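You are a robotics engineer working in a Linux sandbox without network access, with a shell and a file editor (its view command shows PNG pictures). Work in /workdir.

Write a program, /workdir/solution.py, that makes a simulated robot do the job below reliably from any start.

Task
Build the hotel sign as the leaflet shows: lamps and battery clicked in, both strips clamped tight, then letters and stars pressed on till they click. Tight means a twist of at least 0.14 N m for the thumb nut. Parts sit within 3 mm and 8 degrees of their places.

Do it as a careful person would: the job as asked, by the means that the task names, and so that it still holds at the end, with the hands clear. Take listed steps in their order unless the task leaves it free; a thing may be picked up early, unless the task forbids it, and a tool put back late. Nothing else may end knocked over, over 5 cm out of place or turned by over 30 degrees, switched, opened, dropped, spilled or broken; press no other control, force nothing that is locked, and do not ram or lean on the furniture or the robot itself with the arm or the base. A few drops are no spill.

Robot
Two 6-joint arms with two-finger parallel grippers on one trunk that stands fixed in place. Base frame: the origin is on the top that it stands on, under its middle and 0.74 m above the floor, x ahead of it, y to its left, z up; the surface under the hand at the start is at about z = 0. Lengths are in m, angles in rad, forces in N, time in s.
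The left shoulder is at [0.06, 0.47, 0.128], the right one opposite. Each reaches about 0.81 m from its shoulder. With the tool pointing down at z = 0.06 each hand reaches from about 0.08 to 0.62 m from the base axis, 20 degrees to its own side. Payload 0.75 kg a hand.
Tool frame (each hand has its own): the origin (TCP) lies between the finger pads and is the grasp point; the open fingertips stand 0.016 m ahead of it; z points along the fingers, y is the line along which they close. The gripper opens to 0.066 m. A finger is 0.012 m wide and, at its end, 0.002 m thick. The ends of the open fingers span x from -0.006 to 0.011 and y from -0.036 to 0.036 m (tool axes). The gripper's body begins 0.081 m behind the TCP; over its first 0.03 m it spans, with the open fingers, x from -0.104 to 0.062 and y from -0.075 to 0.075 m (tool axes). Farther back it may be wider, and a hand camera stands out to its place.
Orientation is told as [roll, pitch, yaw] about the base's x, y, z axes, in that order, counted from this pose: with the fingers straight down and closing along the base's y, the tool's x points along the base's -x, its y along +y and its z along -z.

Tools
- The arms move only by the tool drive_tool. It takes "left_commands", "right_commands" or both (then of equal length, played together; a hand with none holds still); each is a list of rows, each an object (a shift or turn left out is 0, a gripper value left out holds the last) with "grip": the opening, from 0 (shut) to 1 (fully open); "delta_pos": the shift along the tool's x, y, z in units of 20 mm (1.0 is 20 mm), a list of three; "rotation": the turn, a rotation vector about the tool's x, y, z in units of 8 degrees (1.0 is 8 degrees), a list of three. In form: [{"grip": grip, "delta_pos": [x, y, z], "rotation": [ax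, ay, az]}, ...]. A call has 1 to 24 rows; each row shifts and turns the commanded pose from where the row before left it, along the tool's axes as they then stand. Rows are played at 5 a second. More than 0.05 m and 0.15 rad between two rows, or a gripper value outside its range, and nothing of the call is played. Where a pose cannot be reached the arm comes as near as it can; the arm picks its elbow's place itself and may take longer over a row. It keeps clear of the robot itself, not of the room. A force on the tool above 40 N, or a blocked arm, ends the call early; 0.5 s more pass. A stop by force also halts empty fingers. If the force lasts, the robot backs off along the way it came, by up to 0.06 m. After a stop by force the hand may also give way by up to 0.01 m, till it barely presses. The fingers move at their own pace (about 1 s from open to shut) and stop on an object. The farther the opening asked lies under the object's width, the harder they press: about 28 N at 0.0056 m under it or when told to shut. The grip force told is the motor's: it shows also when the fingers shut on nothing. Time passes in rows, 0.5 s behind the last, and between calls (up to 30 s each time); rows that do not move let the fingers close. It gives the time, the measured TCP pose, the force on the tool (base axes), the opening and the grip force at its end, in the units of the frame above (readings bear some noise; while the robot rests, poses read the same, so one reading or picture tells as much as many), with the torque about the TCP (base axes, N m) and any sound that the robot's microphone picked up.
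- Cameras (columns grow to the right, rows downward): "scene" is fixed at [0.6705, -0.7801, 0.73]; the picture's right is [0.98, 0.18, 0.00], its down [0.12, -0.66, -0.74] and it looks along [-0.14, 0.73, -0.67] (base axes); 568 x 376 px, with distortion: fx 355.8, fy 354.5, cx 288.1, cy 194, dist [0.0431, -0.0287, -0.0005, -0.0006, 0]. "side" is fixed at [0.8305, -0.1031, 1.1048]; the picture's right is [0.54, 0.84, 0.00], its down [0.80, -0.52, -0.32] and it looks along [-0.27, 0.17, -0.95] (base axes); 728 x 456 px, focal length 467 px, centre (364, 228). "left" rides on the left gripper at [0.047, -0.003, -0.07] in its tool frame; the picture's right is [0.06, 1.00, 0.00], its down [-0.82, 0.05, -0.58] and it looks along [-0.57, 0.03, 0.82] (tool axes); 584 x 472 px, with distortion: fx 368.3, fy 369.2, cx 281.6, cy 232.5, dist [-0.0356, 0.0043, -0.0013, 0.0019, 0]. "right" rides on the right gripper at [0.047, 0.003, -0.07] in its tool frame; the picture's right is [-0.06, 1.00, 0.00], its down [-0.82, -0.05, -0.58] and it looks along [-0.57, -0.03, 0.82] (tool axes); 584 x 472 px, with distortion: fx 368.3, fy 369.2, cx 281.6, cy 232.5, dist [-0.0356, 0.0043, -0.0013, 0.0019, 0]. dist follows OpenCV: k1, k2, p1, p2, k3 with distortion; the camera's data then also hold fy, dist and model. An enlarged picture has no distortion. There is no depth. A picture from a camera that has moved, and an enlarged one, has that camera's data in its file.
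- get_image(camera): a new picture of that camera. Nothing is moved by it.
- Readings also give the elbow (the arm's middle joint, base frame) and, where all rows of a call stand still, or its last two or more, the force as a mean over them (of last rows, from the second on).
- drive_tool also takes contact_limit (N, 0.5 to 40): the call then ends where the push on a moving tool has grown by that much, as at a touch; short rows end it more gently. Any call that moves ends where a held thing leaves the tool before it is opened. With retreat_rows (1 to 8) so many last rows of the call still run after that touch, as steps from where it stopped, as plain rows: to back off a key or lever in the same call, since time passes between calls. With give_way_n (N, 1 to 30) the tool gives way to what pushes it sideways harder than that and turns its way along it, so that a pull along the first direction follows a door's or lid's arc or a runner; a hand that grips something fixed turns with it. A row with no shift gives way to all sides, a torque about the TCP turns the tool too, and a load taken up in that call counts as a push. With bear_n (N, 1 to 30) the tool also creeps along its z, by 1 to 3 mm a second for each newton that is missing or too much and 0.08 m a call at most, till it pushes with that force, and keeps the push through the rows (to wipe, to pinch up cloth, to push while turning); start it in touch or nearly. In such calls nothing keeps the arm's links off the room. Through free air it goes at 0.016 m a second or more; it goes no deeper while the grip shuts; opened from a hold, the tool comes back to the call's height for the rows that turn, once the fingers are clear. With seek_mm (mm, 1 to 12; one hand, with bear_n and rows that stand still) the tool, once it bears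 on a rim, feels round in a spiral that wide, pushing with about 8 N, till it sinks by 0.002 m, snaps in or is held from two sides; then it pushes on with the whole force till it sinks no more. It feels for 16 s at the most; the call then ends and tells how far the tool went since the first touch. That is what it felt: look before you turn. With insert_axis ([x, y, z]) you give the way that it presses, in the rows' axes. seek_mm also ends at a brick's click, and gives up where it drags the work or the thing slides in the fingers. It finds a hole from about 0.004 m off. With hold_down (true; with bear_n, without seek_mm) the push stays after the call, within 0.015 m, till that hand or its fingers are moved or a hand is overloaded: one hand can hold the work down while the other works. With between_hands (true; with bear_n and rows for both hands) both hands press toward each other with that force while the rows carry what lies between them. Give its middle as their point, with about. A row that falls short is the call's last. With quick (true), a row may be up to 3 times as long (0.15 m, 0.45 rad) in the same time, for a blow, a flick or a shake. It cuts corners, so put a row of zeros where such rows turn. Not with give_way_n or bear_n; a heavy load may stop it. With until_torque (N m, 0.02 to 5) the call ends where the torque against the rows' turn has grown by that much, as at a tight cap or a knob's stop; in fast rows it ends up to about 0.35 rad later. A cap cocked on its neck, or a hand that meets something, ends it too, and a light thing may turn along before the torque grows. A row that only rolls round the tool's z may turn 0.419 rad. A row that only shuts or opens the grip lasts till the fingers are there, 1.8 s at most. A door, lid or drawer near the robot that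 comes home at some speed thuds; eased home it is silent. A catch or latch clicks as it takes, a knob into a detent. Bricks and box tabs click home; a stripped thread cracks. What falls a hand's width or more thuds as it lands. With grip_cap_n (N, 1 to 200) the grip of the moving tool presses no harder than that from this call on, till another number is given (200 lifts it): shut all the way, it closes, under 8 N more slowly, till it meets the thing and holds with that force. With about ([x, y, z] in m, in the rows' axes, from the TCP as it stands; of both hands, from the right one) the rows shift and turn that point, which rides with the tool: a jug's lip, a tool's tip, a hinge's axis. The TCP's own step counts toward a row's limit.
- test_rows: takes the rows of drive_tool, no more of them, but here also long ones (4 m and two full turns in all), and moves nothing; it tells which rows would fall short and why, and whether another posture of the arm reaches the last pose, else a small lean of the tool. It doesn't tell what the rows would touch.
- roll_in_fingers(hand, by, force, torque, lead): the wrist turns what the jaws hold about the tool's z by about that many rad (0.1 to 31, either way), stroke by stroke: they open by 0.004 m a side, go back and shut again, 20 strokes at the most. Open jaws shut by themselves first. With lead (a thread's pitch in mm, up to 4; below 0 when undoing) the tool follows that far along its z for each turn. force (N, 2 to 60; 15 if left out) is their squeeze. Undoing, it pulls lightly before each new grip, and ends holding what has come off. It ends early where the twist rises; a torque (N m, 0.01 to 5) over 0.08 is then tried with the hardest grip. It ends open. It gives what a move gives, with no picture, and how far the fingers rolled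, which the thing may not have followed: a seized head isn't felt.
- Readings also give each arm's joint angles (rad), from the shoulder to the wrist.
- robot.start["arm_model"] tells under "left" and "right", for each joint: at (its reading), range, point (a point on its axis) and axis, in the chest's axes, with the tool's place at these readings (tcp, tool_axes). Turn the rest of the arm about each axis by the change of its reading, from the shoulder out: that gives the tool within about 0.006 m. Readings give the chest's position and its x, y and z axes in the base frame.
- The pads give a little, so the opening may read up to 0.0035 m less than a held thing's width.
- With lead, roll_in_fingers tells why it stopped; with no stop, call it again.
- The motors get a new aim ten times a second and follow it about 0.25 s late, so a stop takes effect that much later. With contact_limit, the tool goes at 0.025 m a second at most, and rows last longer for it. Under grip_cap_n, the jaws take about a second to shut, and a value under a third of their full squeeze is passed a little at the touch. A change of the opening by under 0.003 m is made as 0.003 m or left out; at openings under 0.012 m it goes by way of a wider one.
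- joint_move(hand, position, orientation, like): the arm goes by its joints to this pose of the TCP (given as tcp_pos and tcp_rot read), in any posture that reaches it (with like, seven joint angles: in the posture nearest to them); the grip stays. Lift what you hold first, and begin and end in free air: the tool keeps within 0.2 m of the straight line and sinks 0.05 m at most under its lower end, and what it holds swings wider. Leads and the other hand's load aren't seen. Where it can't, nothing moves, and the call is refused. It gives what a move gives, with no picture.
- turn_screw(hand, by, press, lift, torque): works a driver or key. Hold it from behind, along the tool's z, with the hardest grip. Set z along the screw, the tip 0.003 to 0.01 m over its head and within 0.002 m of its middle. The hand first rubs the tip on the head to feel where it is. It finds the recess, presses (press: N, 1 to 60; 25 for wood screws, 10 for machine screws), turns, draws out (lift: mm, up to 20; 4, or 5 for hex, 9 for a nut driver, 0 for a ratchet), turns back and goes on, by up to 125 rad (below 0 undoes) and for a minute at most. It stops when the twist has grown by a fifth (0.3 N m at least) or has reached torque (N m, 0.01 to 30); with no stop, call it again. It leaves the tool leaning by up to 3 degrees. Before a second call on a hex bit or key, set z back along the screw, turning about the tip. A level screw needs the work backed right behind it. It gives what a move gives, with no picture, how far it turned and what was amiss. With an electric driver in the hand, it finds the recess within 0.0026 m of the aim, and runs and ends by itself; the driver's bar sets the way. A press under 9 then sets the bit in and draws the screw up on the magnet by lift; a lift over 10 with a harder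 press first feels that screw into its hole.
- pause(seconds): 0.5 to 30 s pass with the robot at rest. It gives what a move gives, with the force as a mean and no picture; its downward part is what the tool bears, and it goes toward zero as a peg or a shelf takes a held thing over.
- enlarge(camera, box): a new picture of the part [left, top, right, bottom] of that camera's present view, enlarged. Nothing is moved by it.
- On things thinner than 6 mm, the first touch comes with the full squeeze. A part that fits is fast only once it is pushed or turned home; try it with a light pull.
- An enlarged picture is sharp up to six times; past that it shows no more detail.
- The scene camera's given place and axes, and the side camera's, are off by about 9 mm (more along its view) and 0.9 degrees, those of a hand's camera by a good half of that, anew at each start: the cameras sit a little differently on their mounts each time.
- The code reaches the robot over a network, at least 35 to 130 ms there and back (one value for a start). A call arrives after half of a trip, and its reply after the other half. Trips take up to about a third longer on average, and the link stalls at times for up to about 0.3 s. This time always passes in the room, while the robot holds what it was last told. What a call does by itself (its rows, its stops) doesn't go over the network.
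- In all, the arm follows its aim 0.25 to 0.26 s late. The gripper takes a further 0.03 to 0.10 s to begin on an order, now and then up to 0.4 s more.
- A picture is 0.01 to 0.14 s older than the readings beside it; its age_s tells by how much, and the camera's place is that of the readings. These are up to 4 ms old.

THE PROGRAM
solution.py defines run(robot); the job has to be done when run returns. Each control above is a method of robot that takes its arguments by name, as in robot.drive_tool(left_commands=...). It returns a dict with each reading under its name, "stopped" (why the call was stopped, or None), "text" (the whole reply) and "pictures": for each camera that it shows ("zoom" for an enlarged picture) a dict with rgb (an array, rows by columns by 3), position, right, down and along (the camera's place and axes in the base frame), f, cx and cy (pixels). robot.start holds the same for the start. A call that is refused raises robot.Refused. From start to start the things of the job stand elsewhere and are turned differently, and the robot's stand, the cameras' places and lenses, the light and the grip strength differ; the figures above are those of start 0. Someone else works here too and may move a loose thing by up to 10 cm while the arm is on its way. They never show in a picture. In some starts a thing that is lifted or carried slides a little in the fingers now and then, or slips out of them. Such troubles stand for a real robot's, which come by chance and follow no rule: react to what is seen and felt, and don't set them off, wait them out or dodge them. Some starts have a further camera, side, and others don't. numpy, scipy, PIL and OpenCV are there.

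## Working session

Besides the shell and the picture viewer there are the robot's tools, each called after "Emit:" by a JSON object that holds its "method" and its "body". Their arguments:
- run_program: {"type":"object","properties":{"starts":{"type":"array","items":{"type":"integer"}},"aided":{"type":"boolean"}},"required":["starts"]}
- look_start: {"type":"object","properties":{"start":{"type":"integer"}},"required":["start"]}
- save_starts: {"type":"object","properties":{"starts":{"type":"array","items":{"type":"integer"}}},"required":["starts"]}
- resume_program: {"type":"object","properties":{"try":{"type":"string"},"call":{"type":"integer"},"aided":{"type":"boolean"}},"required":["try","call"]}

Start 0 reads:
time: 0.0
left_tcp_pos: [0.3222, 0.2673, 0.2851]
left_tcp_rot: [0.007, 0.009, -0.001]
left_force: [0.5, -0.7, 0.7]
left_moment: [-0.01, -0.01, -0.02]
left_width: 0.066
left_gripper_force: 0.1
left_joint angles: [0.658, -0.07, 0.0, 1.463, 0.0, 1.761, 0.656]
left_elbow: [0.0909, 0.4469, 0.431]
right_tcp_pos: [0.3492, -0.0604, 0.2152]
right_tcp_rot: [-0.014, 0.009, 0.0]
right_force: [0.2, -0.3, 0.0]
right_moment: [0.05, -0.03, 0.04]
right_width: 0.066
right_gripper_force: 0.1
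right_joint angles: [0.956, 0.571, 0.0, 0.777, 0.0, 1.81, 0.955]
right_elbow: [0.1818, -0.2971, 0.348]
chest position: [-0.0001, -0.0002, 0.128]
chest axes: [[1.0, -0.0004, 0.0], [0.0004, 1.0, 0.0], [0.0, 0.0, 1.0]]
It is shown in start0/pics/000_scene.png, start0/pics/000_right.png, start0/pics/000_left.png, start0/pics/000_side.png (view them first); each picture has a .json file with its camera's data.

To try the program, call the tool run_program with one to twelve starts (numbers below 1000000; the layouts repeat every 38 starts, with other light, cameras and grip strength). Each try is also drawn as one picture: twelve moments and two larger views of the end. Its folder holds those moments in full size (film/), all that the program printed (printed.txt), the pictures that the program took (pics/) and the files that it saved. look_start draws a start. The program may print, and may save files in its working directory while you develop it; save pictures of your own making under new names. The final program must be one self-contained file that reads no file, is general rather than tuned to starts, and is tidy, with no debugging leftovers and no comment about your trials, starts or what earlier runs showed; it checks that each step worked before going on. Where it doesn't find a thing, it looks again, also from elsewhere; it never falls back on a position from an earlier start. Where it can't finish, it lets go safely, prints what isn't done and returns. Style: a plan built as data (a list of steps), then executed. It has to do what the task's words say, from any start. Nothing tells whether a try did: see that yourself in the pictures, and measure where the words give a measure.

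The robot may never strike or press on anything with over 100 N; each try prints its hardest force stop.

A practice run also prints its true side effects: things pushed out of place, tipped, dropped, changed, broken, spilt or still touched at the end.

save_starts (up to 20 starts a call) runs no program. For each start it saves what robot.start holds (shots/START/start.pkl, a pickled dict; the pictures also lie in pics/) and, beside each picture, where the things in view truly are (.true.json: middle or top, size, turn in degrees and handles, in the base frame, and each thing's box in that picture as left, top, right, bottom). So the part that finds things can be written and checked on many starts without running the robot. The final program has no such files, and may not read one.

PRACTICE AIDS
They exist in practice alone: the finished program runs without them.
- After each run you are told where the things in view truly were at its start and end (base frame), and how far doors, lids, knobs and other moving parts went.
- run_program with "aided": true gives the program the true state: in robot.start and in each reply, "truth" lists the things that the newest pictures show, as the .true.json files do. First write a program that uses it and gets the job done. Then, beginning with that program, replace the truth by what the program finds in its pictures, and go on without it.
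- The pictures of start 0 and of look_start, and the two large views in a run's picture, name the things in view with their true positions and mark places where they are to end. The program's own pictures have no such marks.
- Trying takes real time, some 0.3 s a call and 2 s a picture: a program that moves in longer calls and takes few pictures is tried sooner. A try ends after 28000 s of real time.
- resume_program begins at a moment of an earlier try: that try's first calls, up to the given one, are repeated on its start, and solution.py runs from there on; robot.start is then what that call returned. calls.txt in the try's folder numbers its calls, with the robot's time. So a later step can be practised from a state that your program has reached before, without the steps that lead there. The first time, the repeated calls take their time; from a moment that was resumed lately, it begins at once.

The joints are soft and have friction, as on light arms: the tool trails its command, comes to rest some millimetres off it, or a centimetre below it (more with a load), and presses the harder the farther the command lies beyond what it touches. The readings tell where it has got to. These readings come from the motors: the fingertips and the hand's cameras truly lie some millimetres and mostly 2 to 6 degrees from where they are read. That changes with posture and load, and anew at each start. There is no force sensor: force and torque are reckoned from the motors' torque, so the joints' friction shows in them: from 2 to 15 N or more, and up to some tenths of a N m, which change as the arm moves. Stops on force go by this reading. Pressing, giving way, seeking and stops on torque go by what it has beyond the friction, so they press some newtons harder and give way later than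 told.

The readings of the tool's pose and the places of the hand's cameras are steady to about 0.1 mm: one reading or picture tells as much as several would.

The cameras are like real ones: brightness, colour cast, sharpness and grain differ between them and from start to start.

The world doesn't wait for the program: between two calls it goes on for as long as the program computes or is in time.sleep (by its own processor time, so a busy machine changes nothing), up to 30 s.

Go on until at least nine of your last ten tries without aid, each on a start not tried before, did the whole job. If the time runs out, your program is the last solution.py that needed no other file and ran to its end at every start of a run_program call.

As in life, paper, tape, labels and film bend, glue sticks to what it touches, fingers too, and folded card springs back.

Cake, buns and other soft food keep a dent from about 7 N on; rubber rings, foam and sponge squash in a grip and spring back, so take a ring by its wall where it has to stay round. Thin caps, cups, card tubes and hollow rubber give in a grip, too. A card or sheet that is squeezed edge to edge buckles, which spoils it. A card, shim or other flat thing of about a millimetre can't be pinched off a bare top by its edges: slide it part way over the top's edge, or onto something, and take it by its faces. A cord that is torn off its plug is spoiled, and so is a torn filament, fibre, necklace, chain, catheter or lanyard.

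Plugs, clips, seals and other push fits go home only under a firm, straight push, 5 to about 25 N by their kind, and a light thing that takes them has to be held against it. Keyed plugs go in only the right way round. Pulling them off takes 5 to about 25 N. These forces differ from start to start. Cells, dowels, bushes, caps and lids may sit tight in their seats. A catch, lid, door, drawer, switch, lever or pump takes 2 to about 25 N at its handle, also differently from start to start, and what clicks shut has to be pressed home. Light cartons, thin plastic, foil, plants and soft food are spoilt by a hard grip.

```bash
cd /workdir; ls -laR . | head -50; for f in start0/pics/*.json; do echo $f; cat $f; echo; done; nproc; free -g; python3 -c "import numpy, scipy, cv2, PIL; print(numpy.__version__, scipy.__version__, cv2.__version__, PIL.__version__)"; python3 --version
```

```text
.:
total 16
drwxr-xr-x  4 agent agent 4096 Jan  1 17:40 .
drwxr-xr-x 22 root  root  4096 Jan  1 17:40 ..
drwxr-xr-x  2 agent agent 4096 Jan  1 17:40 pics
drwxr-xr-x  3 agent agent 4096 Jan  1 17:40 start0

./pics:
total 8
drwxr-xr-x 2 agent agent 4096 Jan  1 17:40 .
drwxr-xr-x 4 agent agent 4096 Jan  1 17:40 ..

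./start0:
total 12
drwxr-xr-x 3 agent agent 4096 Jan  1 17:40 .
drwxr-xr-x 4 agent agent 4096 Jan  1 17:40 ..
drwxr-xr-x 2 agent agent 4096 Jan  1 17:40 pics

./start0/pics:
total 1652
drwxr-xr-x 2 agent agent   4096 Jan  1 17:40 .
drwxr-xr-x 3 agent agent   4096 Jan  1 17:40 ..
-rw-r--r-- 1 agent agent    274 Jan  1  1970 000_left.json
-rw-r--r-- 1 agent agent 307676 Jan  1  1970 000_left.png
-rw-r--r-- 1 agent agent    277 Jan  1  1970 000_right.json
-rw-r--r-- 1 agent agent 436382 Jan  1  1970 000_right.png
-rw-r--r-- 1 agent agent    275 Jan  1  1970 000_scene.json
-rw-r--r-- 1 agent agent 340253 Jan  1  1970 000_scene.png
-rw-r--r-- 1 agent agent    198 Jan  1  1970 000_side.json
-rw-r--r-- 1 agent agent 572440 Jan  1  1970 000_side.png
start0/pics/000_left.json
{"position": [0.2754, 0.2652, 0.3555], "right": [-0.0581, 0.9983, 0.0089], "down": [0.8205, 0.0427, 0.57], "along": [0.5686, 0.0405, -0.8215], "f": 368.3, "cx": 281.6, "cy": 232.5, "fy": 369.2, "dist": [-0.0356, 0.0043, -0.0013, 0.0019, 0], "model": "radial", "age_s": 0.13}
start0/pics/000_right.json
{"position": [0.303, -0.0564, 0.2857], "right": [0.0598, 0.9981, -0.0118], "down": [0.8206, -0.0424, 0.57], "along": [0.5684, -0.0437, -0.8216], "f": 368.3, "cx": 281.6, "cy": 232.5, "fy": 369.2, "dist": [-0.0356, 0.0043, -0.0013, 0.0019, 0], "model": "radial", "age_s": 0.118}
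start0/pics/000_scene.json
{"position": [0.6705, -0.7801, 0.73], "right": [0.9828, 0.1846, 0.0], "down": [0.1245, -0.6632, -0.738], "along": [-0.1362, 0.7253, -0.6748], "f": 355.8, "cx": 288.1, "cy": 194.0, "fy": 354.5, "dist": [0.0431, -0.0287, -0.0005, -0.0006, 0], "model": "radial", "age_s": 0.143}
start0/pics/000_side.json
{"position": [0.8305, -0.1031, 1.1048], "right": [0.5448, 0.8386, 0.0], "down": [0.7954, -0.5168, -0.3166], "along": [-0.2655, 0.1725, -0.9485], "f": 467.2, "cx": 364.0, "cy": 228.0, "age_s": 0.131}
2
               total        used        free      shared  buff/cache   available
Mem:               3           0           3           0           0           3
Swap:              0           0           0
2.3.5 1.16.1 4.12.0 12.3.0
Python 3.13.15
```

View /workdir/start0/pics/000_scene.png

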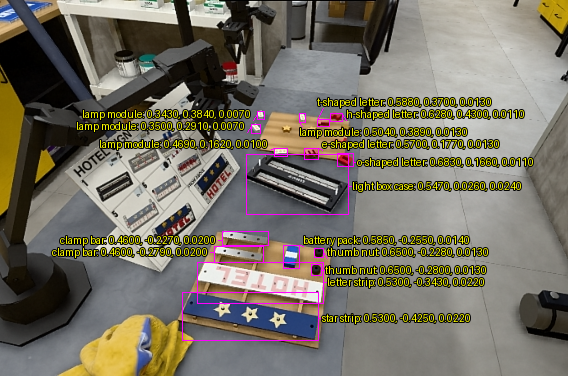

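View /workdir/start0/pics/000_right.png

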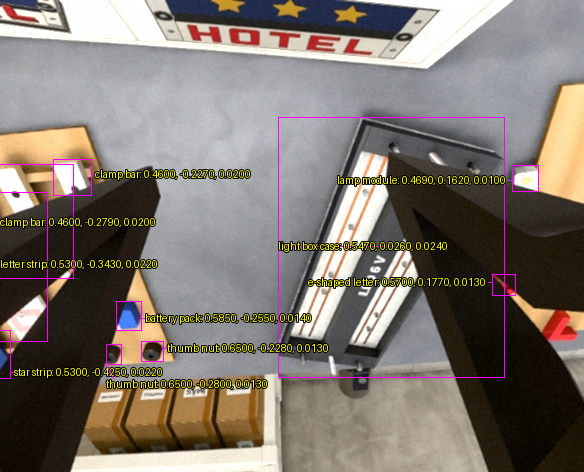

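View /workdir/start0/pics/000_left.png

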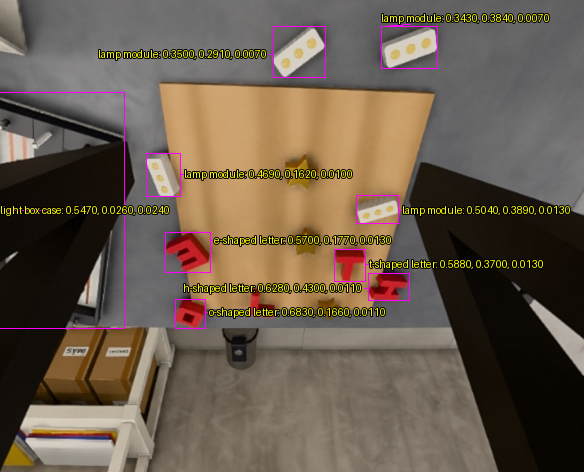

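View /workdir/start0/pics/000_side.png

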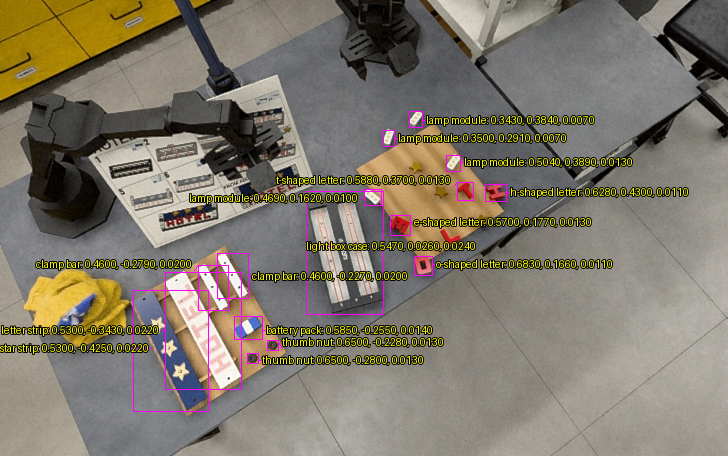

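Emit:
{"method": "save_starts", "body": {"starts": [0,1,2,3,4,5,6,7,8,9,10,11,12,13,14,15,16,17,18,19]}}

```text
shots/0: start.pkl, pics/000_scene.true.json, pics/000_right.true.json, pics/000_left.true.json, pics/000_side.true.json
shots/1: start.pkl, pics/000_scene.true.json, pics/000_right.true.json, pics/000_left.true.json, pics/000_side.true.json
shots/2: start.pkl, pics/000_scene.true.json, pics/000_right.true.json, pics/000_left.true.json, pics/000_side.true.json
shots/3: start.pkl, pics/000_scene.true.json, pics/000_right.true.json, pics/000_left.true.json, pics/000_side.true.json
shots/4: start.pkl, pics/000_scene.true.json, pics/000_right.true.json, pics/000_left.true.json, pics/000_side.true.json
shots/5: start.pkl, pics/000_scene.true.json, pics/000_right.true.json, pics/000_left.true.json, pics/000_side.true.json
shots/6: start.pkl, pics/000_scene.true.json, pics/000_right.true.json, pics/000_left.true.json, pics/000_side.true.json
shots/7: start.pkl, pics/000_scene.true.json, pics/000_right.true.json, pics/000_left.true.json, pics/000_side.true.json
shots/8: start.pkl, pics/000_scene.true.json, pics/000_right.true.json, pics/000_left.true.json, pics/000_side.true.json
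shots/9: start.pkl, pics/000_scene.true.json, pics/000_right.true.json, pics/000_left.true.json, pics/000_side.true.json
shots/10: start.pkl, pics/000_scene.true.json, pics/000_right.true.json, pics/000_left.true.json, pics/000_side.true.json
shots/11: start.pkl, pics/000_scene.true.json, pics/000_right.true.json, pics/000_left.true.json, pics/000_side.true.json
shots/12: start.pkl, pics/000_scene.true.json, pics/000_right.true.json, pics/000_left.true.json, pics/000_side.true.json
shots/13: start.pkl, pics/000_scene.true.json, pics/000_right.true.json, pics/000_left.true.json, pics/000_side.true.json
shots/14: start.pkl, pics/000_scene.true.json, pics/000_right.true.json, pics/000_left.true.json, pics/000_side.true.json
shots/15: start.pkl, pics/000_scene.true.json, pics/000_right.true.json, pics/000_left.true.json, pics/000_side.true.json
shots/16: start.pkl, pics/000_scene.true.json, pics/000_right.true.json, pics/000_left.true.json, pics/000_side.true.json
shots/17: start.pkl, pics/000_scene.true.json, pics/000_right.true.json, pics/000_left.true.json, pics/000_side.true.json
shots/18: start.pkl, pics/000_scene.true.json, pics/000_right.true.json, pics/000_left.true.json, pics/000_side.true.json
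shots/19: start.pkl, pics/000_scene.true.json, pics/000_right.true.json, pics/000_left.true.json, pics/000_side.true.json
```

Emit:
{"method": "save_starts", "body": {"starts": [20,21,22,23,24,25,26,27,28,29,30,31,32,33,34,35,36,37]}}

```text
shots/20: start.pkl, pics/000_scene.true.json, pics/000_right.true.json, pics/000_left.true.json, pics/000_side.true.json
shots/21: start.pkl, pics/000_scene.true.json, pics/000_right.true.json, pics/000_left.true.json, pics/000_side.true.json
shots/22: start.pkl, pics/000_scene.true.json, pics/000_right.true.json, pics/000_left.true.json, pics/000_side.true.json
shots/23: start.pkl, pics/000_scene.true.json, pics/000_right.true.json, pics/000_left.true.json, pics/000_side.true.json
shots/24: start.pkl, pics/000_scene.true.json, pics/000_right.true.json, pics/000_left.true.json, pics/000_side.true.json
shots/25: start.pkl, pics/000_scene.true.json, pics/000_right.true.json, pics/000_left.true.json, pics/000_side.true.json
shots/26: start.pkl, pics/000_scene.true.json, pics/000_right.true.json, pics/000_left.true.json, pics/000_side.true.json
shots/27: start.pkl, pics/000_scene.true.json, pics/000_right.true.json, pics/000_left.true.json, pics/000_side.true.json
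shots/28: start.pkl, pics/000_scene.true.json, pics/000_right.true.json, pics/000_left.true.json, pics/000_side.true.json
shots/29: start.pkl, pics/000_scene.true.json, pics/000_right.true.json, pics/000_left.true.json, pics/000_side.true.json
shots/30: start.pkl, pics/000_scene.true.json, pics/000_right.true.json, pics/000_left.true.json, pics/000_side.true.json
shots/31: start.pkl, pics/000_scene.true.json, pics/000_right.true.json, pics/000_left.true.json, pics/000_side.true.json
shots/32: start.pkl, pics/000_scene.true.json, pics/000_right.true.json, pics/000_left.true.json, pics/000_side.true.json
shots/33: start.pkl, pics/000_scene.true.json, pics/000_right.true.json, pics/000_left.true.json, pics/000_side.true.json
shots/34: start.pkl, pics/000_scene.true.json, pics/000_right.true.json, pics/000_left.true.json, pics/000_side.true.json
shots/35: start.pkl, pics/000_scene.true.json, pics/000_right.true.json, pics/000_left.true.json, pics/000_side.true.json
shots/36: start.pkl, pics/000_scene.true.json, pics/000_right.true.json, pics/000_left.true.json, pics/000_side.true.json
shots/37: start.pkl, pics/000_scene.true.json, pics/000_right.true.json, pics/000_left.true.json, pics/000_side.true.json
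```

```bash
cd /workdir; ls shots/0 shots/0/pics; cat shots/0/pics/000_scene.true.json; echo; python3 -c "
import pickle, numpy as np
s=pickle.load(open('shots/0/start.pkl','rb'))
def show(d,ind=0):
    for k,v in d.items():
        if isinstance(v,dict): print(' '*ind+k+':'); show(v,ind+2)
        elif isinstance(v,np.ndarray) and v.size>30: print(' '*ind+k, v.shape, v.dtype)
        else: print(' '*ind+k, repr(v))
show(s)
"
```

```text
shots/0:
pics
start.pkl

shots/0/pics:
000_left.json
000_left.png
000_left.true.json
000_right.json
000_right.png
000_right.true.json
000_scene.json
000_scene.png
000_scene.true.json
000_side.json
000_side.png
000_side.true.json
{"time_s": 0.0, "things": [{"name": "light box case", "centre": [0.547, 0.026, 0.024], "size": [0.284, 0.122, 0.047], "yaw": 162.0, "tilt": 0, "foot_top_z": [0.0, 0.047], "box": [246, 154, 348, 214]}, {"name": "letter strip", "centre": [0.53, -0.343, 0.022], "size": [0.282, 0.05, 0.012], "yaw": 180.0, "tilt": 0, "foot_top_z": [0.016, 0.028], "box": [197, 262, 323, 303]}, {"name": "star strip", "centre": [0.53, -0.425, 0.022], "size": [0.282, 0.05, 0.012], "yaw": 180.0, "tilt": 0, "foot_top_z": [0.016, 0.028], "box": [182, 292, 318, 340]}, {"name": "clamp bar", "centre": [0.46, -0.279, 0.02], "size": [0.02, 0.116, 0.008], "yaw": 90.0, "tilt": 0, "foot_top_z": [0.016, 0.024], "box": [214, 246, 263, 262]}, {"name": "clamp bar", "centre": [0.46, -0.227, 0.02], "size": [0.02, 0.116, 0.008], "yaw": 90.0, "tilt": 0, "foot_top_z": [0.016, 0.024], "box": [222, 231, 268, 245]}, {"name": "lamp module", "centre": [0.469, 0.162, 0.01], "size": [0.042, 0.018, 0.013], "yaw": -167.0, "tilt": 18, "foot_top_z": [0.0, 0.021], "box": [274, 148, 287, 156]}, {"name": "lamp module", "centre": [0.35, 0.291, 0.007], "size": [0.042, 0.018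, 0.013], "yaw": -51.0, "tilt": 0, "foot_top_z": [0.0, 0.013], "box": [251, 124, 260, 133]}, {"name": "lamp module", "centre": [0.504, 0.389, 0.013], "size": [0.042, 0.018, 0.013], "yaw": -68.0, "tilt": 0, "foot_top_z": [0.006, 0.019], "box": [299, 113, 305, 122]}, {"name": "lamp module", "centre": [0.343, 0.384, 0.007], "size": [0.042, 0.018, 0.013], "yaw": 113.0, "tilt": 0, "foot_top_z": [0.0, 0.013], "box": [257, 111, 264, 119]}, {"name": "battery pack", "centre": [0.585, -0.255, 0.014], "size": [0.056, 0.028, 0.015], "yaw": 90.0, "tilt": 0, "foot_top_z": [0.006, 0.021], "box": [283, 245, 299, 268]}, {"name": "thumb nut", "centre": [0.65, -0.28, 0.013], "size": [0.022, 0.021, 0.014], "yaw": 90.0, "tilt": 0, "foot_top_z": [0.006, 0.02], "box": [311, 264, 321, 275]}, {"name": "thumb nut", "centre": [0.65, -0.228, 0.013], "size": [0.022, 0.021, 0.014], "yaw": 90.0, "tilt": 0, "foot_top_z": [0.006, 0.02], "box": [314, 248, 323, 257]}, {"name": "h-shaped letter", "centre": [0.628, 0.43, 0.011], "size": [0.034, 0.04, 0.014], "yaw": -15.0, "tilt": 10, "foot_top_z": [0.0, 0.022], "box": [330, 113, 342, 121]}, {"name": "o-shaped letter", "centre": [0.683, 0.166, 0.011], "size": [0.034, 0.04, 0.014], "yaw": 69.0, "tilt": 11, "foot_top_z": [0.0, 0.023], "box": [337, 153, 353, 166]}, {"name": "t-shaped letter", "centre": [0.588, 0.37, 0.013], "size": [0.034, 0.04, 0.014], "yaw": 90.0, "tilt": 0, "foot_top_z": [0.006, 0.02], "box": [317, 119, 329, 126]}, {"name": "e-shaped letter", "centre": [0.57, 0.177, 0.013], "size": [0.034, 0.04, 0.014], "yaw": -61.0, "tilt": 0, "foot_top_z": [0.006, 0.02], "box": [304, 148, 318, 159]}]}
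stopped None
text 'time: 0.0\nleft_tcp_pos: [0.3222, 0.2673, 0.2851]\nleft_tcp_rot: [0.007, 0.009, -0.001]\nleft_force: [0.5, -0.7, 0.7]\nleft_moment: [-0.01, -0.01, -0.02]\nleft_width: 0.066\nleft_gripper_force: 0.1\nleft_joint angles: [0.658, -0.07, 0.0, 1.463, 0.0, 1.761, 0.656]\nleft_elbow: [0.0909, 0.4469, 0.431]\nright_tcp_pos: [0.3492, -0.0604, 0.2152]\nright_tcp_rot: [-0.014, 0.009, 0.0]\nright_force: [0.2, -0.3, 0.0]\nright_moment: [0.05, -0.03, 0.04]\nright_width: 0.066\nright_gripper_force: 0.1\nright_joint angles: [0.956, 0.571, 0.0, 0.777, 0.0, 1.81, 0.955]\nright_elbow: [0.1818, -0.2971, 0.348]\nchest position: [-0.0001, -0.0002, 0.128]\nchest axes: [[1.0, -0.0004, 0.0], [0.0004, 1.0, 0.0], [0.0, 0.0, 1.0]]'
time 0.0
left_tcp_pos [0.3222, 0.2673, 0.2851]
left_tcp_rot [0.007, 0.009, -0.001]
left_force [0.5, -0.7, 0.7]
left_moment [-0.01, -0.01, -0.02]
left_width 0.066
left_gripper_force 0.1
left_joint angles [0.658, -0.07, 0.0, 1.463, 0.0, 1.761, 0.656]
left_elbow [0.0909, 0.4469, 0.431]
right_tcp_pos [0.3492, -0.0604, 0.2152]
right_tcp_rot [-0.014, 0.009, 0.0]
right_force [0.2, -0.3, 0.0]
right_moment [0.05, -0.03, 0.04]
right_width 0.066
right_gripper_force 0.1
right_joint angles [0.956, 0.571, 0.0, 0.777, 0.0, 1.81, 0.955]
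right_elbow [0.1818, -0.2971, 0.348]
chest position [-0.0001, -0.0002, 0.128]
chest axes [[1.0, -0.0004, 0.0], [0.0004, 1.0, 0.0], [0.0, 0.0, 1.0]]
pictures:
  scene:
    position array([ 0.6705, -0.7801,  0.73  ])
    right array([0.9828, 0.1846, 0.    ])
    down array([ 0.1245, -0.6632, -0.738 ])
    along array([-0.1362,  0.7253, -0.6748])
    f 355.8
    cx 288.1
    cy 194.0
    fy 354.5
    dist array([ 0.0431, -0.0287, -0.0005, -0.0006,  0.    ])
    model 'radial'
    age_s 0.143
    rgb (376, 568, 3) uint8
  right:
    position array([ 0.303 , -0.0564,  0.2857])
    right array([ 0.0598,  0.9981, -0.0118])
    down array([ 0.8206, -0.0424,  0.57  ])
    along array([ 0.5684, -0.0437, -0.8216])
    f 368.3
    cx 281.6
    cy 232.5
    fy 369.2
    dist array([-0.0356,  0.0043, -0.0013,  0.0019,  0.    ])
    model 'radial'
    age_s 0.118
    rgb (472, 584, 3) uint8
  left:
    position array([0.2754, 0.2652, 0.3555])
    right array([-0.0581,  0.9983,  0.0089])
    down array([0.8205, 0.0427, 0.57  ])
    along array([ 0.5686,  0.0405, -0.8215])
    f 368.3
    cx 281.6
    cy 232.5
    fy 369.2
    dist array([-0.0356,  0.0043, -0.0013,  0.0019,  0.    ])
    model 'radial'
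    age_s 0.13
    rgb (472, 584, 3) uint8
  side:
    position array([ 0.8305, -0.1031,  1.1048])
    right array([0.5448, 0.8386, 0.    ])
    down array([ 0.7954, -0.5168, -0.3166])
    along array([-0.2655,  0.1725, -0.9485])
    f 467.2
    cx 364.0
    cy 228.0
    age_s 0.131
    rgb (456, 728, 3) uint8
arm_model:
  left:
    at [0.65781, -0.07034, 0.0, 1.46311, 0.00017, 1.76034, 0.65589]
    range [[-3.05433, 3.05433], [-1.81514, 1.22173], [0.0, 0.0], [0.03491, 3.10669], [-3.05433, 3.05433], [-1.8326, 2.19911], [-3.05433, 3.05433]]
    point [[0.06, 0.47, -0.048], [0.06, 0.47, 0.0], [0.06, 0.47, 0.0], [0.0903, 0.4466, 0.3035], [0.2461, 0.3262, 0.3389], [0.324, 0.2661, 0.3566], [0.323, 0.2668, 0.2519]]
    axis [[0.0, 0.0, -1.0], [0.6114, 0.7913, 0.0], [0.0, 0.0, 0.0], [0.6114, 0.7913, 0.0], [-0.7788, 0.6017, -0.1772], [0.6114, 0.7913, -0.0001], [0.0091, -0.0069, 0.9999]]
    slides [False, False, False, False, False, False, False]
    tcp [0.3222, 0.2674, 0.1569]
    tool_axes [[-1.0, 0.0011, 0.0083], [0.0012, 1.0, 0.0068], [-0.0083, 0.0069, -0.9999]]
  right:
    at [0.95661, 0.57037, 0.0, 0.77667, -0.00017, 1.81078, 0.95522]
    range [[-3.05433, 3.05433], [-1.81514, 1.22173], [0.0, 0.0], [0.03491, 3.10669], [-3.05433, 3.05433], [-1.8326, 2.19911], [-3.05433, 3.05433]]
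    point [[0.06, -0.47, -0.048], [0.06, -0.47, 0.0], [0.06, -0.47, 0.0], [0.1822, -0.2967, 0.2204], [0.2946, -0.1373, 0.2648], [0.3508, -0.0576, 0.287], [0.3499, -0.059, 0.1823]]
    axis [[0.0, 0.0, 1.0], [-0.8172, 0.5764, 0.0], [0.0, 0.0, 0.0], [-0.8172, 0.5764, 0.0], [0.562, 0.7968, 0.222], [-0.8172, 0.5764, -0.0002], [-0.0091, -0.0133, -0.9999]]
    slides [False, False, False, False, False, False, False]
    tcp [0.3491, -0.0603, 0.0873]
    tool_axes [[-1.0, -0.0005, 0.0083], [-0.0006, 0.9999, -0.0133], [-0.0083, -0.0133, -0.9999]]
```

Emit:
{"method": "look_start", "body": {"start": 1}}

```text
time: 0.0
left_tcp_pos: [0.351, 0.2282, 0.2177]
left_tcp_rot: [0.007, 0.009, -0.002]
left_force: [0.4, -0.6, 0.1]
left_moment: [0.05, 0.01, 0.01]
left_width: 0.066
left_gripper_force: 0.0
left_joint angles: [0.693, 0.07, 0.0, 1.52, 0.0, 1.564, 0.691]
left_elbow: [0.122, 0.4189, 0.4232]
right_tcp_pos: [0.2797, -0.0757, 0.2521]
right_tcp_rot: [-0.012, 0.007, 0.0]
right_force: [0.2, 1.1, 0.2]
right_moment: [0.0, -0.01, -0.04]
right_width: 0.066
right_gripper_force: 0.1
right_joint angles: [1.063, 0.36, 0.0, 0.998, 0.0, 1.799, 1.061]
right_elbow: [0.1379, -0.329, 0.388]
chest position: [0.0, -0.0001, 0.1278]
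chest axes: [[1.0, -0.0004, 0.0], [0.0004, 1.0, 0.0], [0.0, 0.0, 1.0]]
pictures: runs/003_start1/pics/000_scene.png, runs/003_start1/pics/000_right.png, runs/003_start1/pics/000_left.png, runs/003_start1/pics/000_side.png
```

```bash
cd /workdir; mkdir -p tmp; cat > mont.py <<'E'
import sys, cv2, numpy as np
def mont(files, cols, out, scale=1.0, labels=None):
    ims=[cv2.imread(f) if isinstance(f,str) else f for f in files]
    h=max(i.shape[0] for i in ims); w=max(i.shape[1] for i in ims)
    rows=(len(ims)+cols-1)//cols
    M=np.zeros((rows*h,cols*w,3),np.uint8)
    for k,i in enumerate(ims):
        y,x=(k//cols)*h,(k%cols)*w
        M[y:y+i.shape[0],x:x+i.shape[1]]=i
        lab=labels[k] if labels else (files[k][-28:] if isinstance(files[k],str) else str(k))
        cv2.putText(M,lab,(x+3,y+14),cv2.FONT_HERSHEY_SIMPLEX,0.45,(0,255,255),1)
    if scale!=1: M=cv2.resize(M,None,fx=scale,fy=scale,interpolation=cv2.INTER_AREA if scale<1 else cv2.INTER_CUBIC)
    cv2.imwrite(out,M)
if __name__=='__main__':
    mont(sys.argv[4:],int(sys.argv[2]),sys.argv[1],float(sys.argv[3]))
E
python3 mont.py tmp/m.png 3 1 shots/{0,1,2,3,4,5,6,7,8}/pics/000_scene.png
python3 - <<'E'
import json,glob
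for s in range(38):
    T={}
    for c in ['scene','side','left','right']:
        try: d=json.load(open(f'/workdir/shots/{s}/pics/000_{c}.true.json'))
        except Exception as e: print('no',c); continue
        for t in d['things']: T[(t['name'],tuple(t['centre']))]=t
    if s<4:
        print(s)
        for k,t in T.items(): print('  ',t['name'],t['centre'],t['yaw'],t['tilt'],t['foot_top_z'])
    else:
        print(s,len(T),[(t['name'][:6],t['centre'][:2],t['yaw']) for t in T.values() if t['name'] in('light box case','letter strip')], 'tilts',[(t['name'][:4],t['tilt']) for t in T.values() if t['tilt']])
E
```

```text
0
   light box case [0.547, 0.026, 0.024] 162.0 0 [0.0, 0.047]
   letter strip [0.53, -0.343, 0.022] 180.0 0 [0.016, 0.028]
   star strip [0.53, -0.425, 0.022] 180.0 0 [0.016, 0.028]
   clamp bar [0.46, -0.279, 0.02] 90.0 0 [0.016, 0.024]
   clamp bar [0.46, -0.227, 0.02] 90.0 0 [0.016, 0.024]
   lamp module [0.469, 0.162, 0.01] -167.0 18 [0.0, 0.021]
   lamp module [0.35, 0.291, 0.007] -51.0 0 [0.0, 0.013]
   lamp module [0.504, 0.389, 0.013] -68.0 0 [0.006, 0.019]
   lamp module [0.343, 0.384, 0.007] 113.0 0 [0.0, 0.013]
   battery pack [0.585, -0.255, 0.014] 90.0 0 [0.006, 0.021]
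   thumb nut [0.65, -0.28, 0.013] 90.0 0 [0.006, 0.02]
   thumb nut [0.65, -0.228, 0.013] 90.0 0 [0.006, 0.02]
   h-shaped letter [0.628, 0.43, 0.011] -15.0 10 [0.0, 0.022]
   o-shaped letter [0.683, 0.166, 0.011] 69.0 11 [0.0, 0.023]
   t-shaped letter [0.588, 0.37, 0.013] 90.0 0 [0.006, 0.02]
   e-shaped letter [0.57, 0.177, 0.013] -61.0 0 [0.006, 0.02]
1
   light box case [0.543, -0.051, 0.024] 26.0 0 [0.0, 0.047]
   letter strip [0.543, -0.338, 0.022] -179.0 0 [0.016, 0.028]
   star strip [0.544, -0.42, 0.022] -179.0 0 [0.016, 0.028]
   clamp bar [0.472, -0.275, 0.02] 91.0 0 [0.016, 0.024]
   clamp bar [0.472, -0.223, 0.02] 91.0 0 [0.016, 0.024]
   lamp module [0.395, 0.164, 0.011] -146.0 15 [0.0, 0.022]
   lamp module [0.456, 0.3, 0.013] -113.0 0 [0.006, 0.019]
   lamp module [0.414, 0.395, 0.013] -152.0 0 [0.006, 0.019]
   lamp module [0.351, 0.42, 0.007] -120.0 0 [0.0, 0.013]
   battery pack [0.618, -0.23, 0.014] 63.0 0 [0.006, 0.021]
   thumb nut [0.556, -0.224, 0.013] -98.0 0 [0.006, 0.02]
   thumb nut [0.679, -0.23, 0.013] 123.0 0 [0.006, 0.02]
   h-shaped letter [0.544, 0.359, 0.013] 91.0 0 [0.006, 0.02]
   o-shaped letter [0.652, 0.249, 0.013] 106.0 0 [0.006, 0.02]
   t-shaped letter [0.657, 0.332, 0.013] -4.0 0 [0.006, 0.02]
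   e-shaped letter [0.633, 0.16, 0.011] 76.0 12 [0.0, 0.022]
2
   light box case [0.54, -0.031, 0.024] -16.0 0 [0.0, 0.047]
   letter strip [0.53, -0.393, 0.022] 180.0 0 [0.016, 0.028]
   star strip [0.53, -0.475, 0.022] 180.0 0 [0.016, 0.028]
   clamp bar [0.46, -0.329, 0.02] 90.0 0 [0.016, 0.024]
   clamp bar [0.4, -0.276, 0.017] -89.0 13 [0.0, 0.035]
   lamp module [0.386, 0.148, 0.013] 179.0 0 [0.006, 0.019]
   lamp module [0.342, 0.288, 0.007] 169.0 0 [0.0, 0.013]
   lamp module [0.416, 0.247, 0.013] 55.0 0 [0.006, 0.019]
   lamp module [0.357, 0.353, 0.007] -15.0 0 [0.0, 0.013]
   battery pack [0.557, -0.306, 0.014] -101.0 0 [0.006, 0.021]
   thumb nut [0.65, -0.33, 0.013] 90.0 0 [0.006, 0.02]
   thumb nut [0.65, -0.278, 0.013] 90.0 0 [0.006, 0.02]
   h-shaped letter [0.567, 0.245, 0.013] 90.0 0 [0.006, 0.02]
   o-shaped letter [0.65, 0.191, 0.013] -94.0 0 [0.006, 0.02]
   t-shaped letter [0.629, 0.315, 0.013] 1.0 0 [0.006, 0.02]
   e-shaped letter [0.549, 0.111, 0.011] -90.0 14 [0.0, 0.022]
3
   light box case [0.424, -0.127, 0.024] -106.0 0 [0.0, 0.047]
   letter strip [0.48, -0.443, 0.022] 180.0 0 [0.016, 0.028]
   star strip [0.48, -0.525, 0.022] 180.0 0 [0.016, 0.028]
   clamp bar [0.41, -0.379, 0.02] 90.0 0 [0.016, 0.024]
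   clamp bar [0.41, -0.327, 0.02] 90.0 0 [0.016, 0.024]
   lamp module [0.448, 0.153, 0.013] -6.0 0 [0.006, 0.019]
   lamp module [0.324, 0.314, 0.01] -88.0 30 [0.0, 0.02]
   lamp module [0.429, 0.33, 0.01] -172.0 25 [0.0, 0.019]
   lamp module [0.352, 0.264, 0.013] -165.0 0 [0.006, 0.019]
   battery pack [0.535, -0.355, 0.014] 90.0 0 [0.006, 0.021]
   thumb nut [0.582, -0.386, 0.013] 121.0 0 [0.006, 0.02]
   thumb nut [0.6, -0.328, 0.013] 90.0 0 [0.006, 0.02]
   h-shaped letter [0.517, 0.195, 0.013] 90.0 0 [0.006, 0.02]
   o-shaped letter [0.588, 0.136, 0.013] -97.0 0 [0.006, 0.02]
   t-shaped letter [0.586, 0.302, 0.013] 69.0 0 [0.006, 0.02]
   e-shaped letter [0.348, 0.139, 0.013] 125.0 0 [0.006, 0.02]
4 16 [('light ', [0.529, -0.056], 153.0), ('letter', [0.536, -0.339], -179.0)] tilts [('lamp', 10)]
5 16 [('light ', [0.527, 0.02], 21.0), ('letter', [0.53, -0.343], 180.0)] tilts [('lamp', 15), ('lamp', 15)]
6 16 [('light ', [0.561, -0.025], 97.0), ('letter', [0.53, -0.343], 180.0)] tilts [('clam', 8), ('lamp', 15), ('lamp', 13)]
7 16 [('light ', [0.555, -0.074], -177.0), ('letter', [0.53, -0.343], 180.0)] tilts [('clam', 8), ('lamp', 14)]
8 16 [('light ', [0.533, -0.023], -106.0), ('letter', [0.53, -0.343], 180.0)] tilts [('lamp', 90), ('lamp', 24), ('o-sh', 16)]
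9 16 [('light ', [0.6, -0.011], 65.0), ('letter', [0.53, -0.343], 180.0)] tilts [('lamp', 15)]
10 16 [('light ', [0.545, -0.125], -37.0), ('letter', [0.53, -0.443], 180.0)] tilts [('lamp', 14)]
11 16 [('light ', [0.529, -0.011], -27.0), ('letter', [0.53, -0.293], 180.0)] tilts [('lamp', 16), ('t-sh', 18)]
12 16 [('light ', [0.588, -0.076], 98.0), ('letter', [0.53, -0.393], 180.0)] tilts [('lamp', 12), ('e-sh', 13)]
13 16 [('light ', [0.528, 0.001], -5.0), ('letter', [0.53, -0.343], 180.0)] tilts []
14 16 [('light ', [0.476, -0.113], -174.0), ('letter', [0.5, -0.391], -179.0)] tilts []
15 16 [('light ', [0.544, -0.182], 8.0), ('letter', [0.53, -0.443], 180.0)] tilts [('o-sh', 11)]
16 16 [('light ', [0.516, -0.071], 146.0), ('letter', [0.53, -0.393], 180.0)] tilts [('clam', 12), ('lamp', 13), ('t-sh', 19)]
17 16 [('light ', [0.509, -0.082], -161.0), ('letter', [0.53, -0.443], 180.0)] tilts [('clam', 9), ('lamp', 10)]
18 16 [('light ', [0.551, -0.012], 159.0), ('letter', [0.53, -0.343], 180.0)] tilts [('clam', 9), ('lamp', 16)]
19 16 [('light ', [0.551, -0.044], 97.0), ('letter', [0.53, -0.343], 180.0)] tilts [('o-sh', 11), ('e-sh', 13)]
20 16 [('light ', [0.533, 0.02], 165.0), ('letter', [0.53, -0.343], 180.0)] tilts [('clam', 9), ('lamp', 11), ('lamp', 13), ('lamp', 21)]
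21 16 [('light ', [0.472, -0.131], 67.0), ('letter', [0.543, -0.442], -179.0)] tilts [('lamp', 12), ('lamp', 11)]
22 16 [('light ', [0.524, -0.137], 163.0), ('letter', [0.53, -0.443], 180.0)] tilts [('o-sh', 12)]
23 16 [('light ', [0.531, -0.078], 16.0), ('letter', [0.53, -0.443], 180.0)] tilts [('clam', 9), ('lamp', 13), ('lamp', 11)]
24 16 [('light ', [0.556, -0.152], 15.0), ('letter', [0.53, -0.443], 180.0)] tilts [('lamp', 23), ('lamp', 28), ('e-sh', 12)]
25 16 [('light ', [0.453, -0.04], 24.0), ('letter', [0.48, -0.393], 180.0)] tilts [('lamp', 29), ('o-sh', 11)]
26 16 [('light ', [0.517, -0.085], 2.0), ('letter', [0.53, -0.443], 180.0)] tilts [('lamp', 12), ('lamp', 17)]
27 16 [('light ', [0.548, 0.084], 175.0), ('letter', [0.53, -0.293], 180.0)] tilts [('clam', 9), ('lamp', 11)]
28 16 [('light ', [0.525, -0.114], 150.0), ('letter', [0.53, -0.443], 180.0)] tilts [('clam', 9)]
29 16 [('light ', [0.557, -0.033], -52.0), ('letter', [0.53, -0.343], 180.0)] tilts [('lamp', 15)]
30 16 [('light ', [0.568, -0.132], 76.0), ('letter', [0.555, -0.449], 178.0)] tilts [('o-sh', 13)]
31 16 [('light ', [0.53, -0.161], -15.0), ('letter', [0.53, -0.443], 180.0)] tilts [('o-sh', 12)]
32 16 [('light ', [0.466, -0.037], 30.0), ('letter', [0.48, -0.393], 180.0)] tilts [('lamp', 8)]
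33 16 [('light ', [0.537, -0.093], -15.0), ('letter', [0.53, -0.443], 180.0)] tilts [('clam', 8), ('o-sh', 11), ('e-sh', 12)]
34 16 [('light ', [0.521, -0.12], -151.0), ('letter', [0.53, -0.443], 180.0)] tilts [('lamp', 12), ('lamp', 13)]
35 16 [('light ', [0.54, -0.007], -112.0), ('letter', [0.53, -0.343], 180.0)] tilts [('lamp', 14)]
36 16 [('light ', [0.521, -0.13], 32.0), ('letter', [0.53, -0.443], 180.0)] tilts []
37 16 [('light ', [0.471, 0.017], 102.0), ('letter', [0.53, -0.293], 180.0)] tilts [('clam', 12)]
```

View /workdir/tmp/m.png

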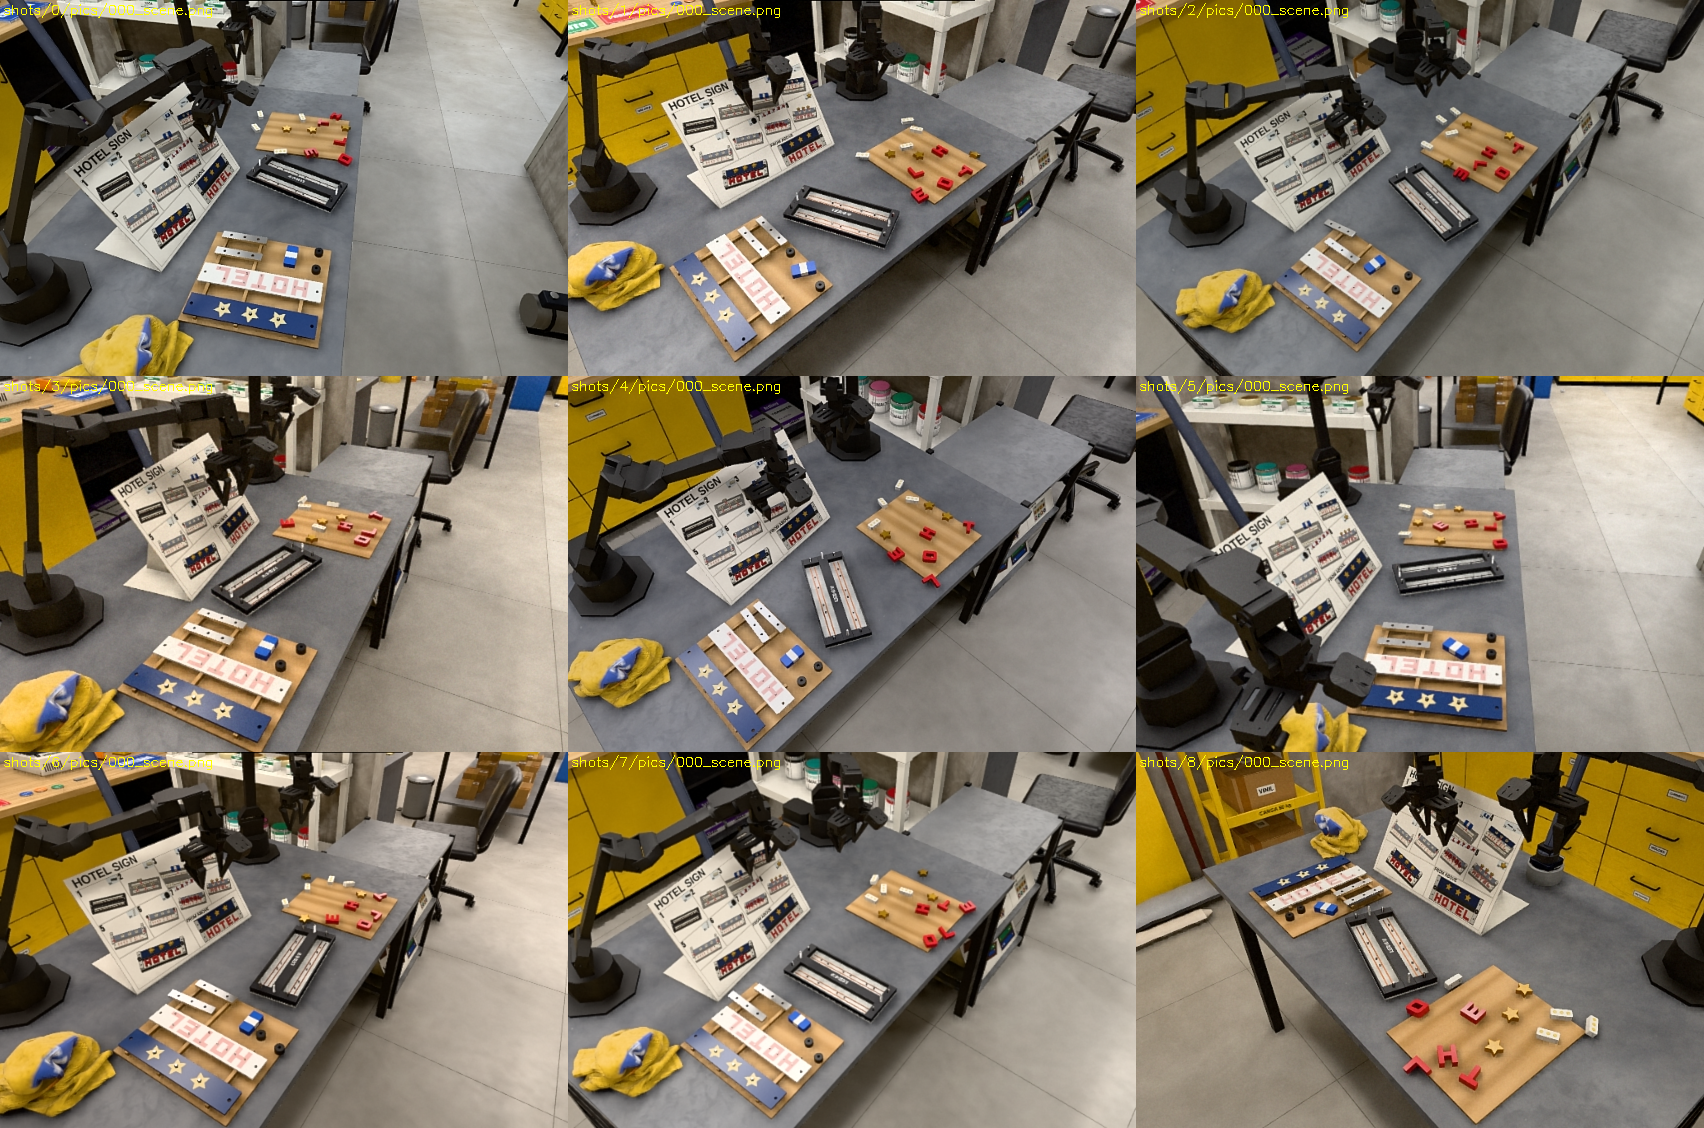

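```bash
cd /workdir; cat > solution.py <<'E'
import numpy as np, cv2, pickle
def run(robot):
    def z(cam, box, name):
        r=robot.enlarge(camera=cam, box=box)
        p=r['pictures']['zoom']
        print(name, {k:v for k,v in p.items() if k!='rgb'}, p['rgb'].shape, r.get('time'), r['text'])
        cv2.imwrite(name+'.png', p['rgb'][:,:,::-1])
    z('scene',[90,50,270,210],'leaf_all')
    z('scene',[100,80,190,150],'leaf_a')
    z('scene',[120,130,210,200],'leaf_b')
    z('scene',[170,60,260,130],'leaf_c')
    z('scene',[180,105,270,175],'leaf_d')
    z('scene',[210,170,335,255],'case')
    z('scene',[280,110,425,210],'parts')
    z('scene',[100,210,270,365],'tray')
    print(robot.start.get('truth'))
    print([a for a in dir(robot)])
E
```

```text
(no output)
```

Emit:
{"method": "run_program", "body": {"starts": [1], "aided": true}}

```text
start 1: the program ran to its end; ended at 1 s after 8 calls; force stops 0; side effects: none; picture: runs/004_start1/film.png
truly, at the start (base frame, m): light box case middle [0.543, -0.051, 0.024], turned 26.0 degrees; letter strip middle [0.543, -0.338, 0.022], turned -179.0 degrees; star strip middle [0.544, -0.42, 0.022], turned -179.0 degrees; clamp bar middle [0.472, -0.275, 0.02], turned 91.0 degrees; clamp bar middle [0.472, -0.223, 0.02], turned 91.0 degrees; lamp module middle [0.395, 0.164, 0.011], turned -146.0 degrees; lamp module middle [0.456, 0.3, 0.013], turned -113.0 degrees; lamp module middle [0.414, 0.395, 0.013], turned -152.0 degrees; lamp module middle [0.351, 0.42, 0.007], turned -120.0 degrees; battery pack middle [0.618, -0.23, 0.014], turned 63.0 degrees; thumb nut middle [0.556, -0.224, 0.013], turned -98.0 degrees; thumb nut middle [0.679, -0.23, 0.013], turned 123.0 degrees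; h-shaped letter middle [0.544, 0.359, 0.013], turned 91.0 degrees; o-shaped letter middle [0.652, 0.249, 0.013], turned 106.0 degrees; t-shaped letter middle [0.657, 0.332, 0.013], turned -4.0 degrees; e-shaped letter middle [0.633, 0.16, 0.011], turned 76.0 degrees
truly, at the end (base frame, m): light box case middle [0.543, -0.051, 0.024], turned 26.0 degrees; letter strip middle [0.543, -0.338, 0.022], turned -179.0 degrees; star strip middle [0.544, -0.42, 0.022], turned -179.0 degrees; clamp bar middle [0.472, -0.275, 0.02], turned 91.0 degrees; clamp bar middle [0.472, -0.223, 0.02], turned 91.0 degrees; lamp module middle [0.395, 0.164, 0.011], turned -146.0 degrees; lamp module middle [0.456, 0.3, 0.013], turned -113.0 degrees; lamp module middle [0.414, 0.395, 0.013], turned -152.0 degrees; lamp module middle [0.351, 0.42, 0.007], turned -120.0 degrees; battery pack middle [0.618, -0.23, 0.014], turned 63.0 degrees; thumb nut middle [0.556, -0.224, 0.013], turned -98.0 degrees; thumb nut middle [0.679, -0.23, 0.013], turned 123.0 degrees; h-shaped letter middle [0.544, 0.359, 0.013], turned 91.0 degrees; o-shaped letter middle [0.652, 0.249, 0.013], turned 106.0 degrees; t-shaped letter middle [0.657, 0.332, 0.013], turned -4.0 degrees; e-shaped letter middle [0.633, 0.16, 0.011], turned 76.0 degrees
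, 0.028]}, {'name': 'star strip', 'centre': [0.544, -0.42, 0.022], 'size': [0.282, 0.05, 0.012], 'yaw': -179.0, 'tilt': 0, 'foot_top_z': [0.016, 0.028]}, {'name': 'clamp bar', 'centre': [0.472, -0.275, 0.02], 'size': [0.02, 0.116, 0.008], 'yaw': 91.0, 'tilt': 0, 'foot_top_z': [0.016, 0.024]}, {'name': 'clamp bar', 'centre': [0.472, -0.223, 0.02], 'size': [0.02, 0.116, 0.008], 'yaw': 91.0, 'tilt': 0, 'foot_top_z': [0.016, 0.024]}, {'name': 'lamp module', 'centre': [0.395, 0.164, 0.011], 'size': [0.042, 0.018, 0.013], 'yaw': -146.0, 'tilt': 15, 'foot_top_z': [0.0, 0.022]}, {'name': 'lamp module', 'centre': [0.456, 0.3, 0.013], 'size': [0.042, 0.018, 0.013], 'yaw': -113.0, 'tilt': 0, 'foot_top_z': [0.006, 0.019]}, {'name': 'lamp module', 'centre': [0.414, 0.395, 0.013], 'size': [0.042, 0.018, 0.013], 'yaw': -152.0, 'tilt': 0, 'foot_top_z': [0.006, 0.019]}, {'name': 'lamp module', 'centre': [0.351, 0.42, 0.007], 'size': [0.042, 0.018, 0.013], 'yaw': -120.0, 'tilt': 0, 'foot_top_z': [0.0, 0.013]}, {'name': 'battery pack', 'centre': [0.618, -0.23, 0.014], 'size': [0.056, 0.028, 0.015], 'yaw': 63.0, 'tilt': 0, 'foot_top_z': [0.006, 0.021]}, {'name': 'thumb nut', 'centre': [0.556, -0.224, 0.013], 'size': [0.022, 0.021, 0.014], 'yaw': -98.0, 'tilt': 0, 'foot_top_z': [0.006, 0.02]}, {'name': 'thumb nut', 'centre': [0.679, -0.23, 0.013], 'size': [0.022, 0.021, 0.014], 'yaw': 123.0, 'tilt': 0, 'foot_top_z': [0.006, 0.02]}, {'name': 'h-shaped letter', 'centre': [0.544, 0.359, 0.013], 'size': [0.034, 0.04, 0.014], 'yaw': 91.0, 'tilt': 0, 'foot_top_z': [0.006, 0.02]}, {'name': 'o-shaped letter', 'centre': [0.652, 0.249, 0.013], 'size': [0.034, 0.04, 0.014], 'yaw': 106.0, 'tilt': 0, 'foot_top_z': [0.006, 0.02]}, {'name': 't-shaped letter', 'centre': [0.657, 0.332, 0.013], 'size': [0.034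, 0.04, 0.014], 'yaw': -4.0, 'tilt': 0, 'foot_top_z': [0.006, 0.02]}, {'name': 'e-shaped letter', 'centre': [0.633, 0.16, 0.011], 'size': [0.034, 0.04, 0.014], 'yaw': 76.0, 'tilt': 12, 'foot_top_z': [0.0, 0.022]}]
['Refused', '__class__', '__copy__', '__deepcopy__', '__delattr__', '__dict__', '__dir__', '__doc__', '__eq__', '__firstlineno__', '__format__', '__ge__', '__getattr__', '__getattribute__', '__getstate__', '__gt__', '__hash__', '__init__', '__init_subclass__', '__le__', '__lt__', '__module__', '__ne__', '__new__', '__reduce__', '__reduce_ex__', '__repr__', '__setattr__', '__sizeof__', '__static_attributes__', '__str__', '__subclasshook__', '__weakref__', '_answer', '_n', 'start']
```

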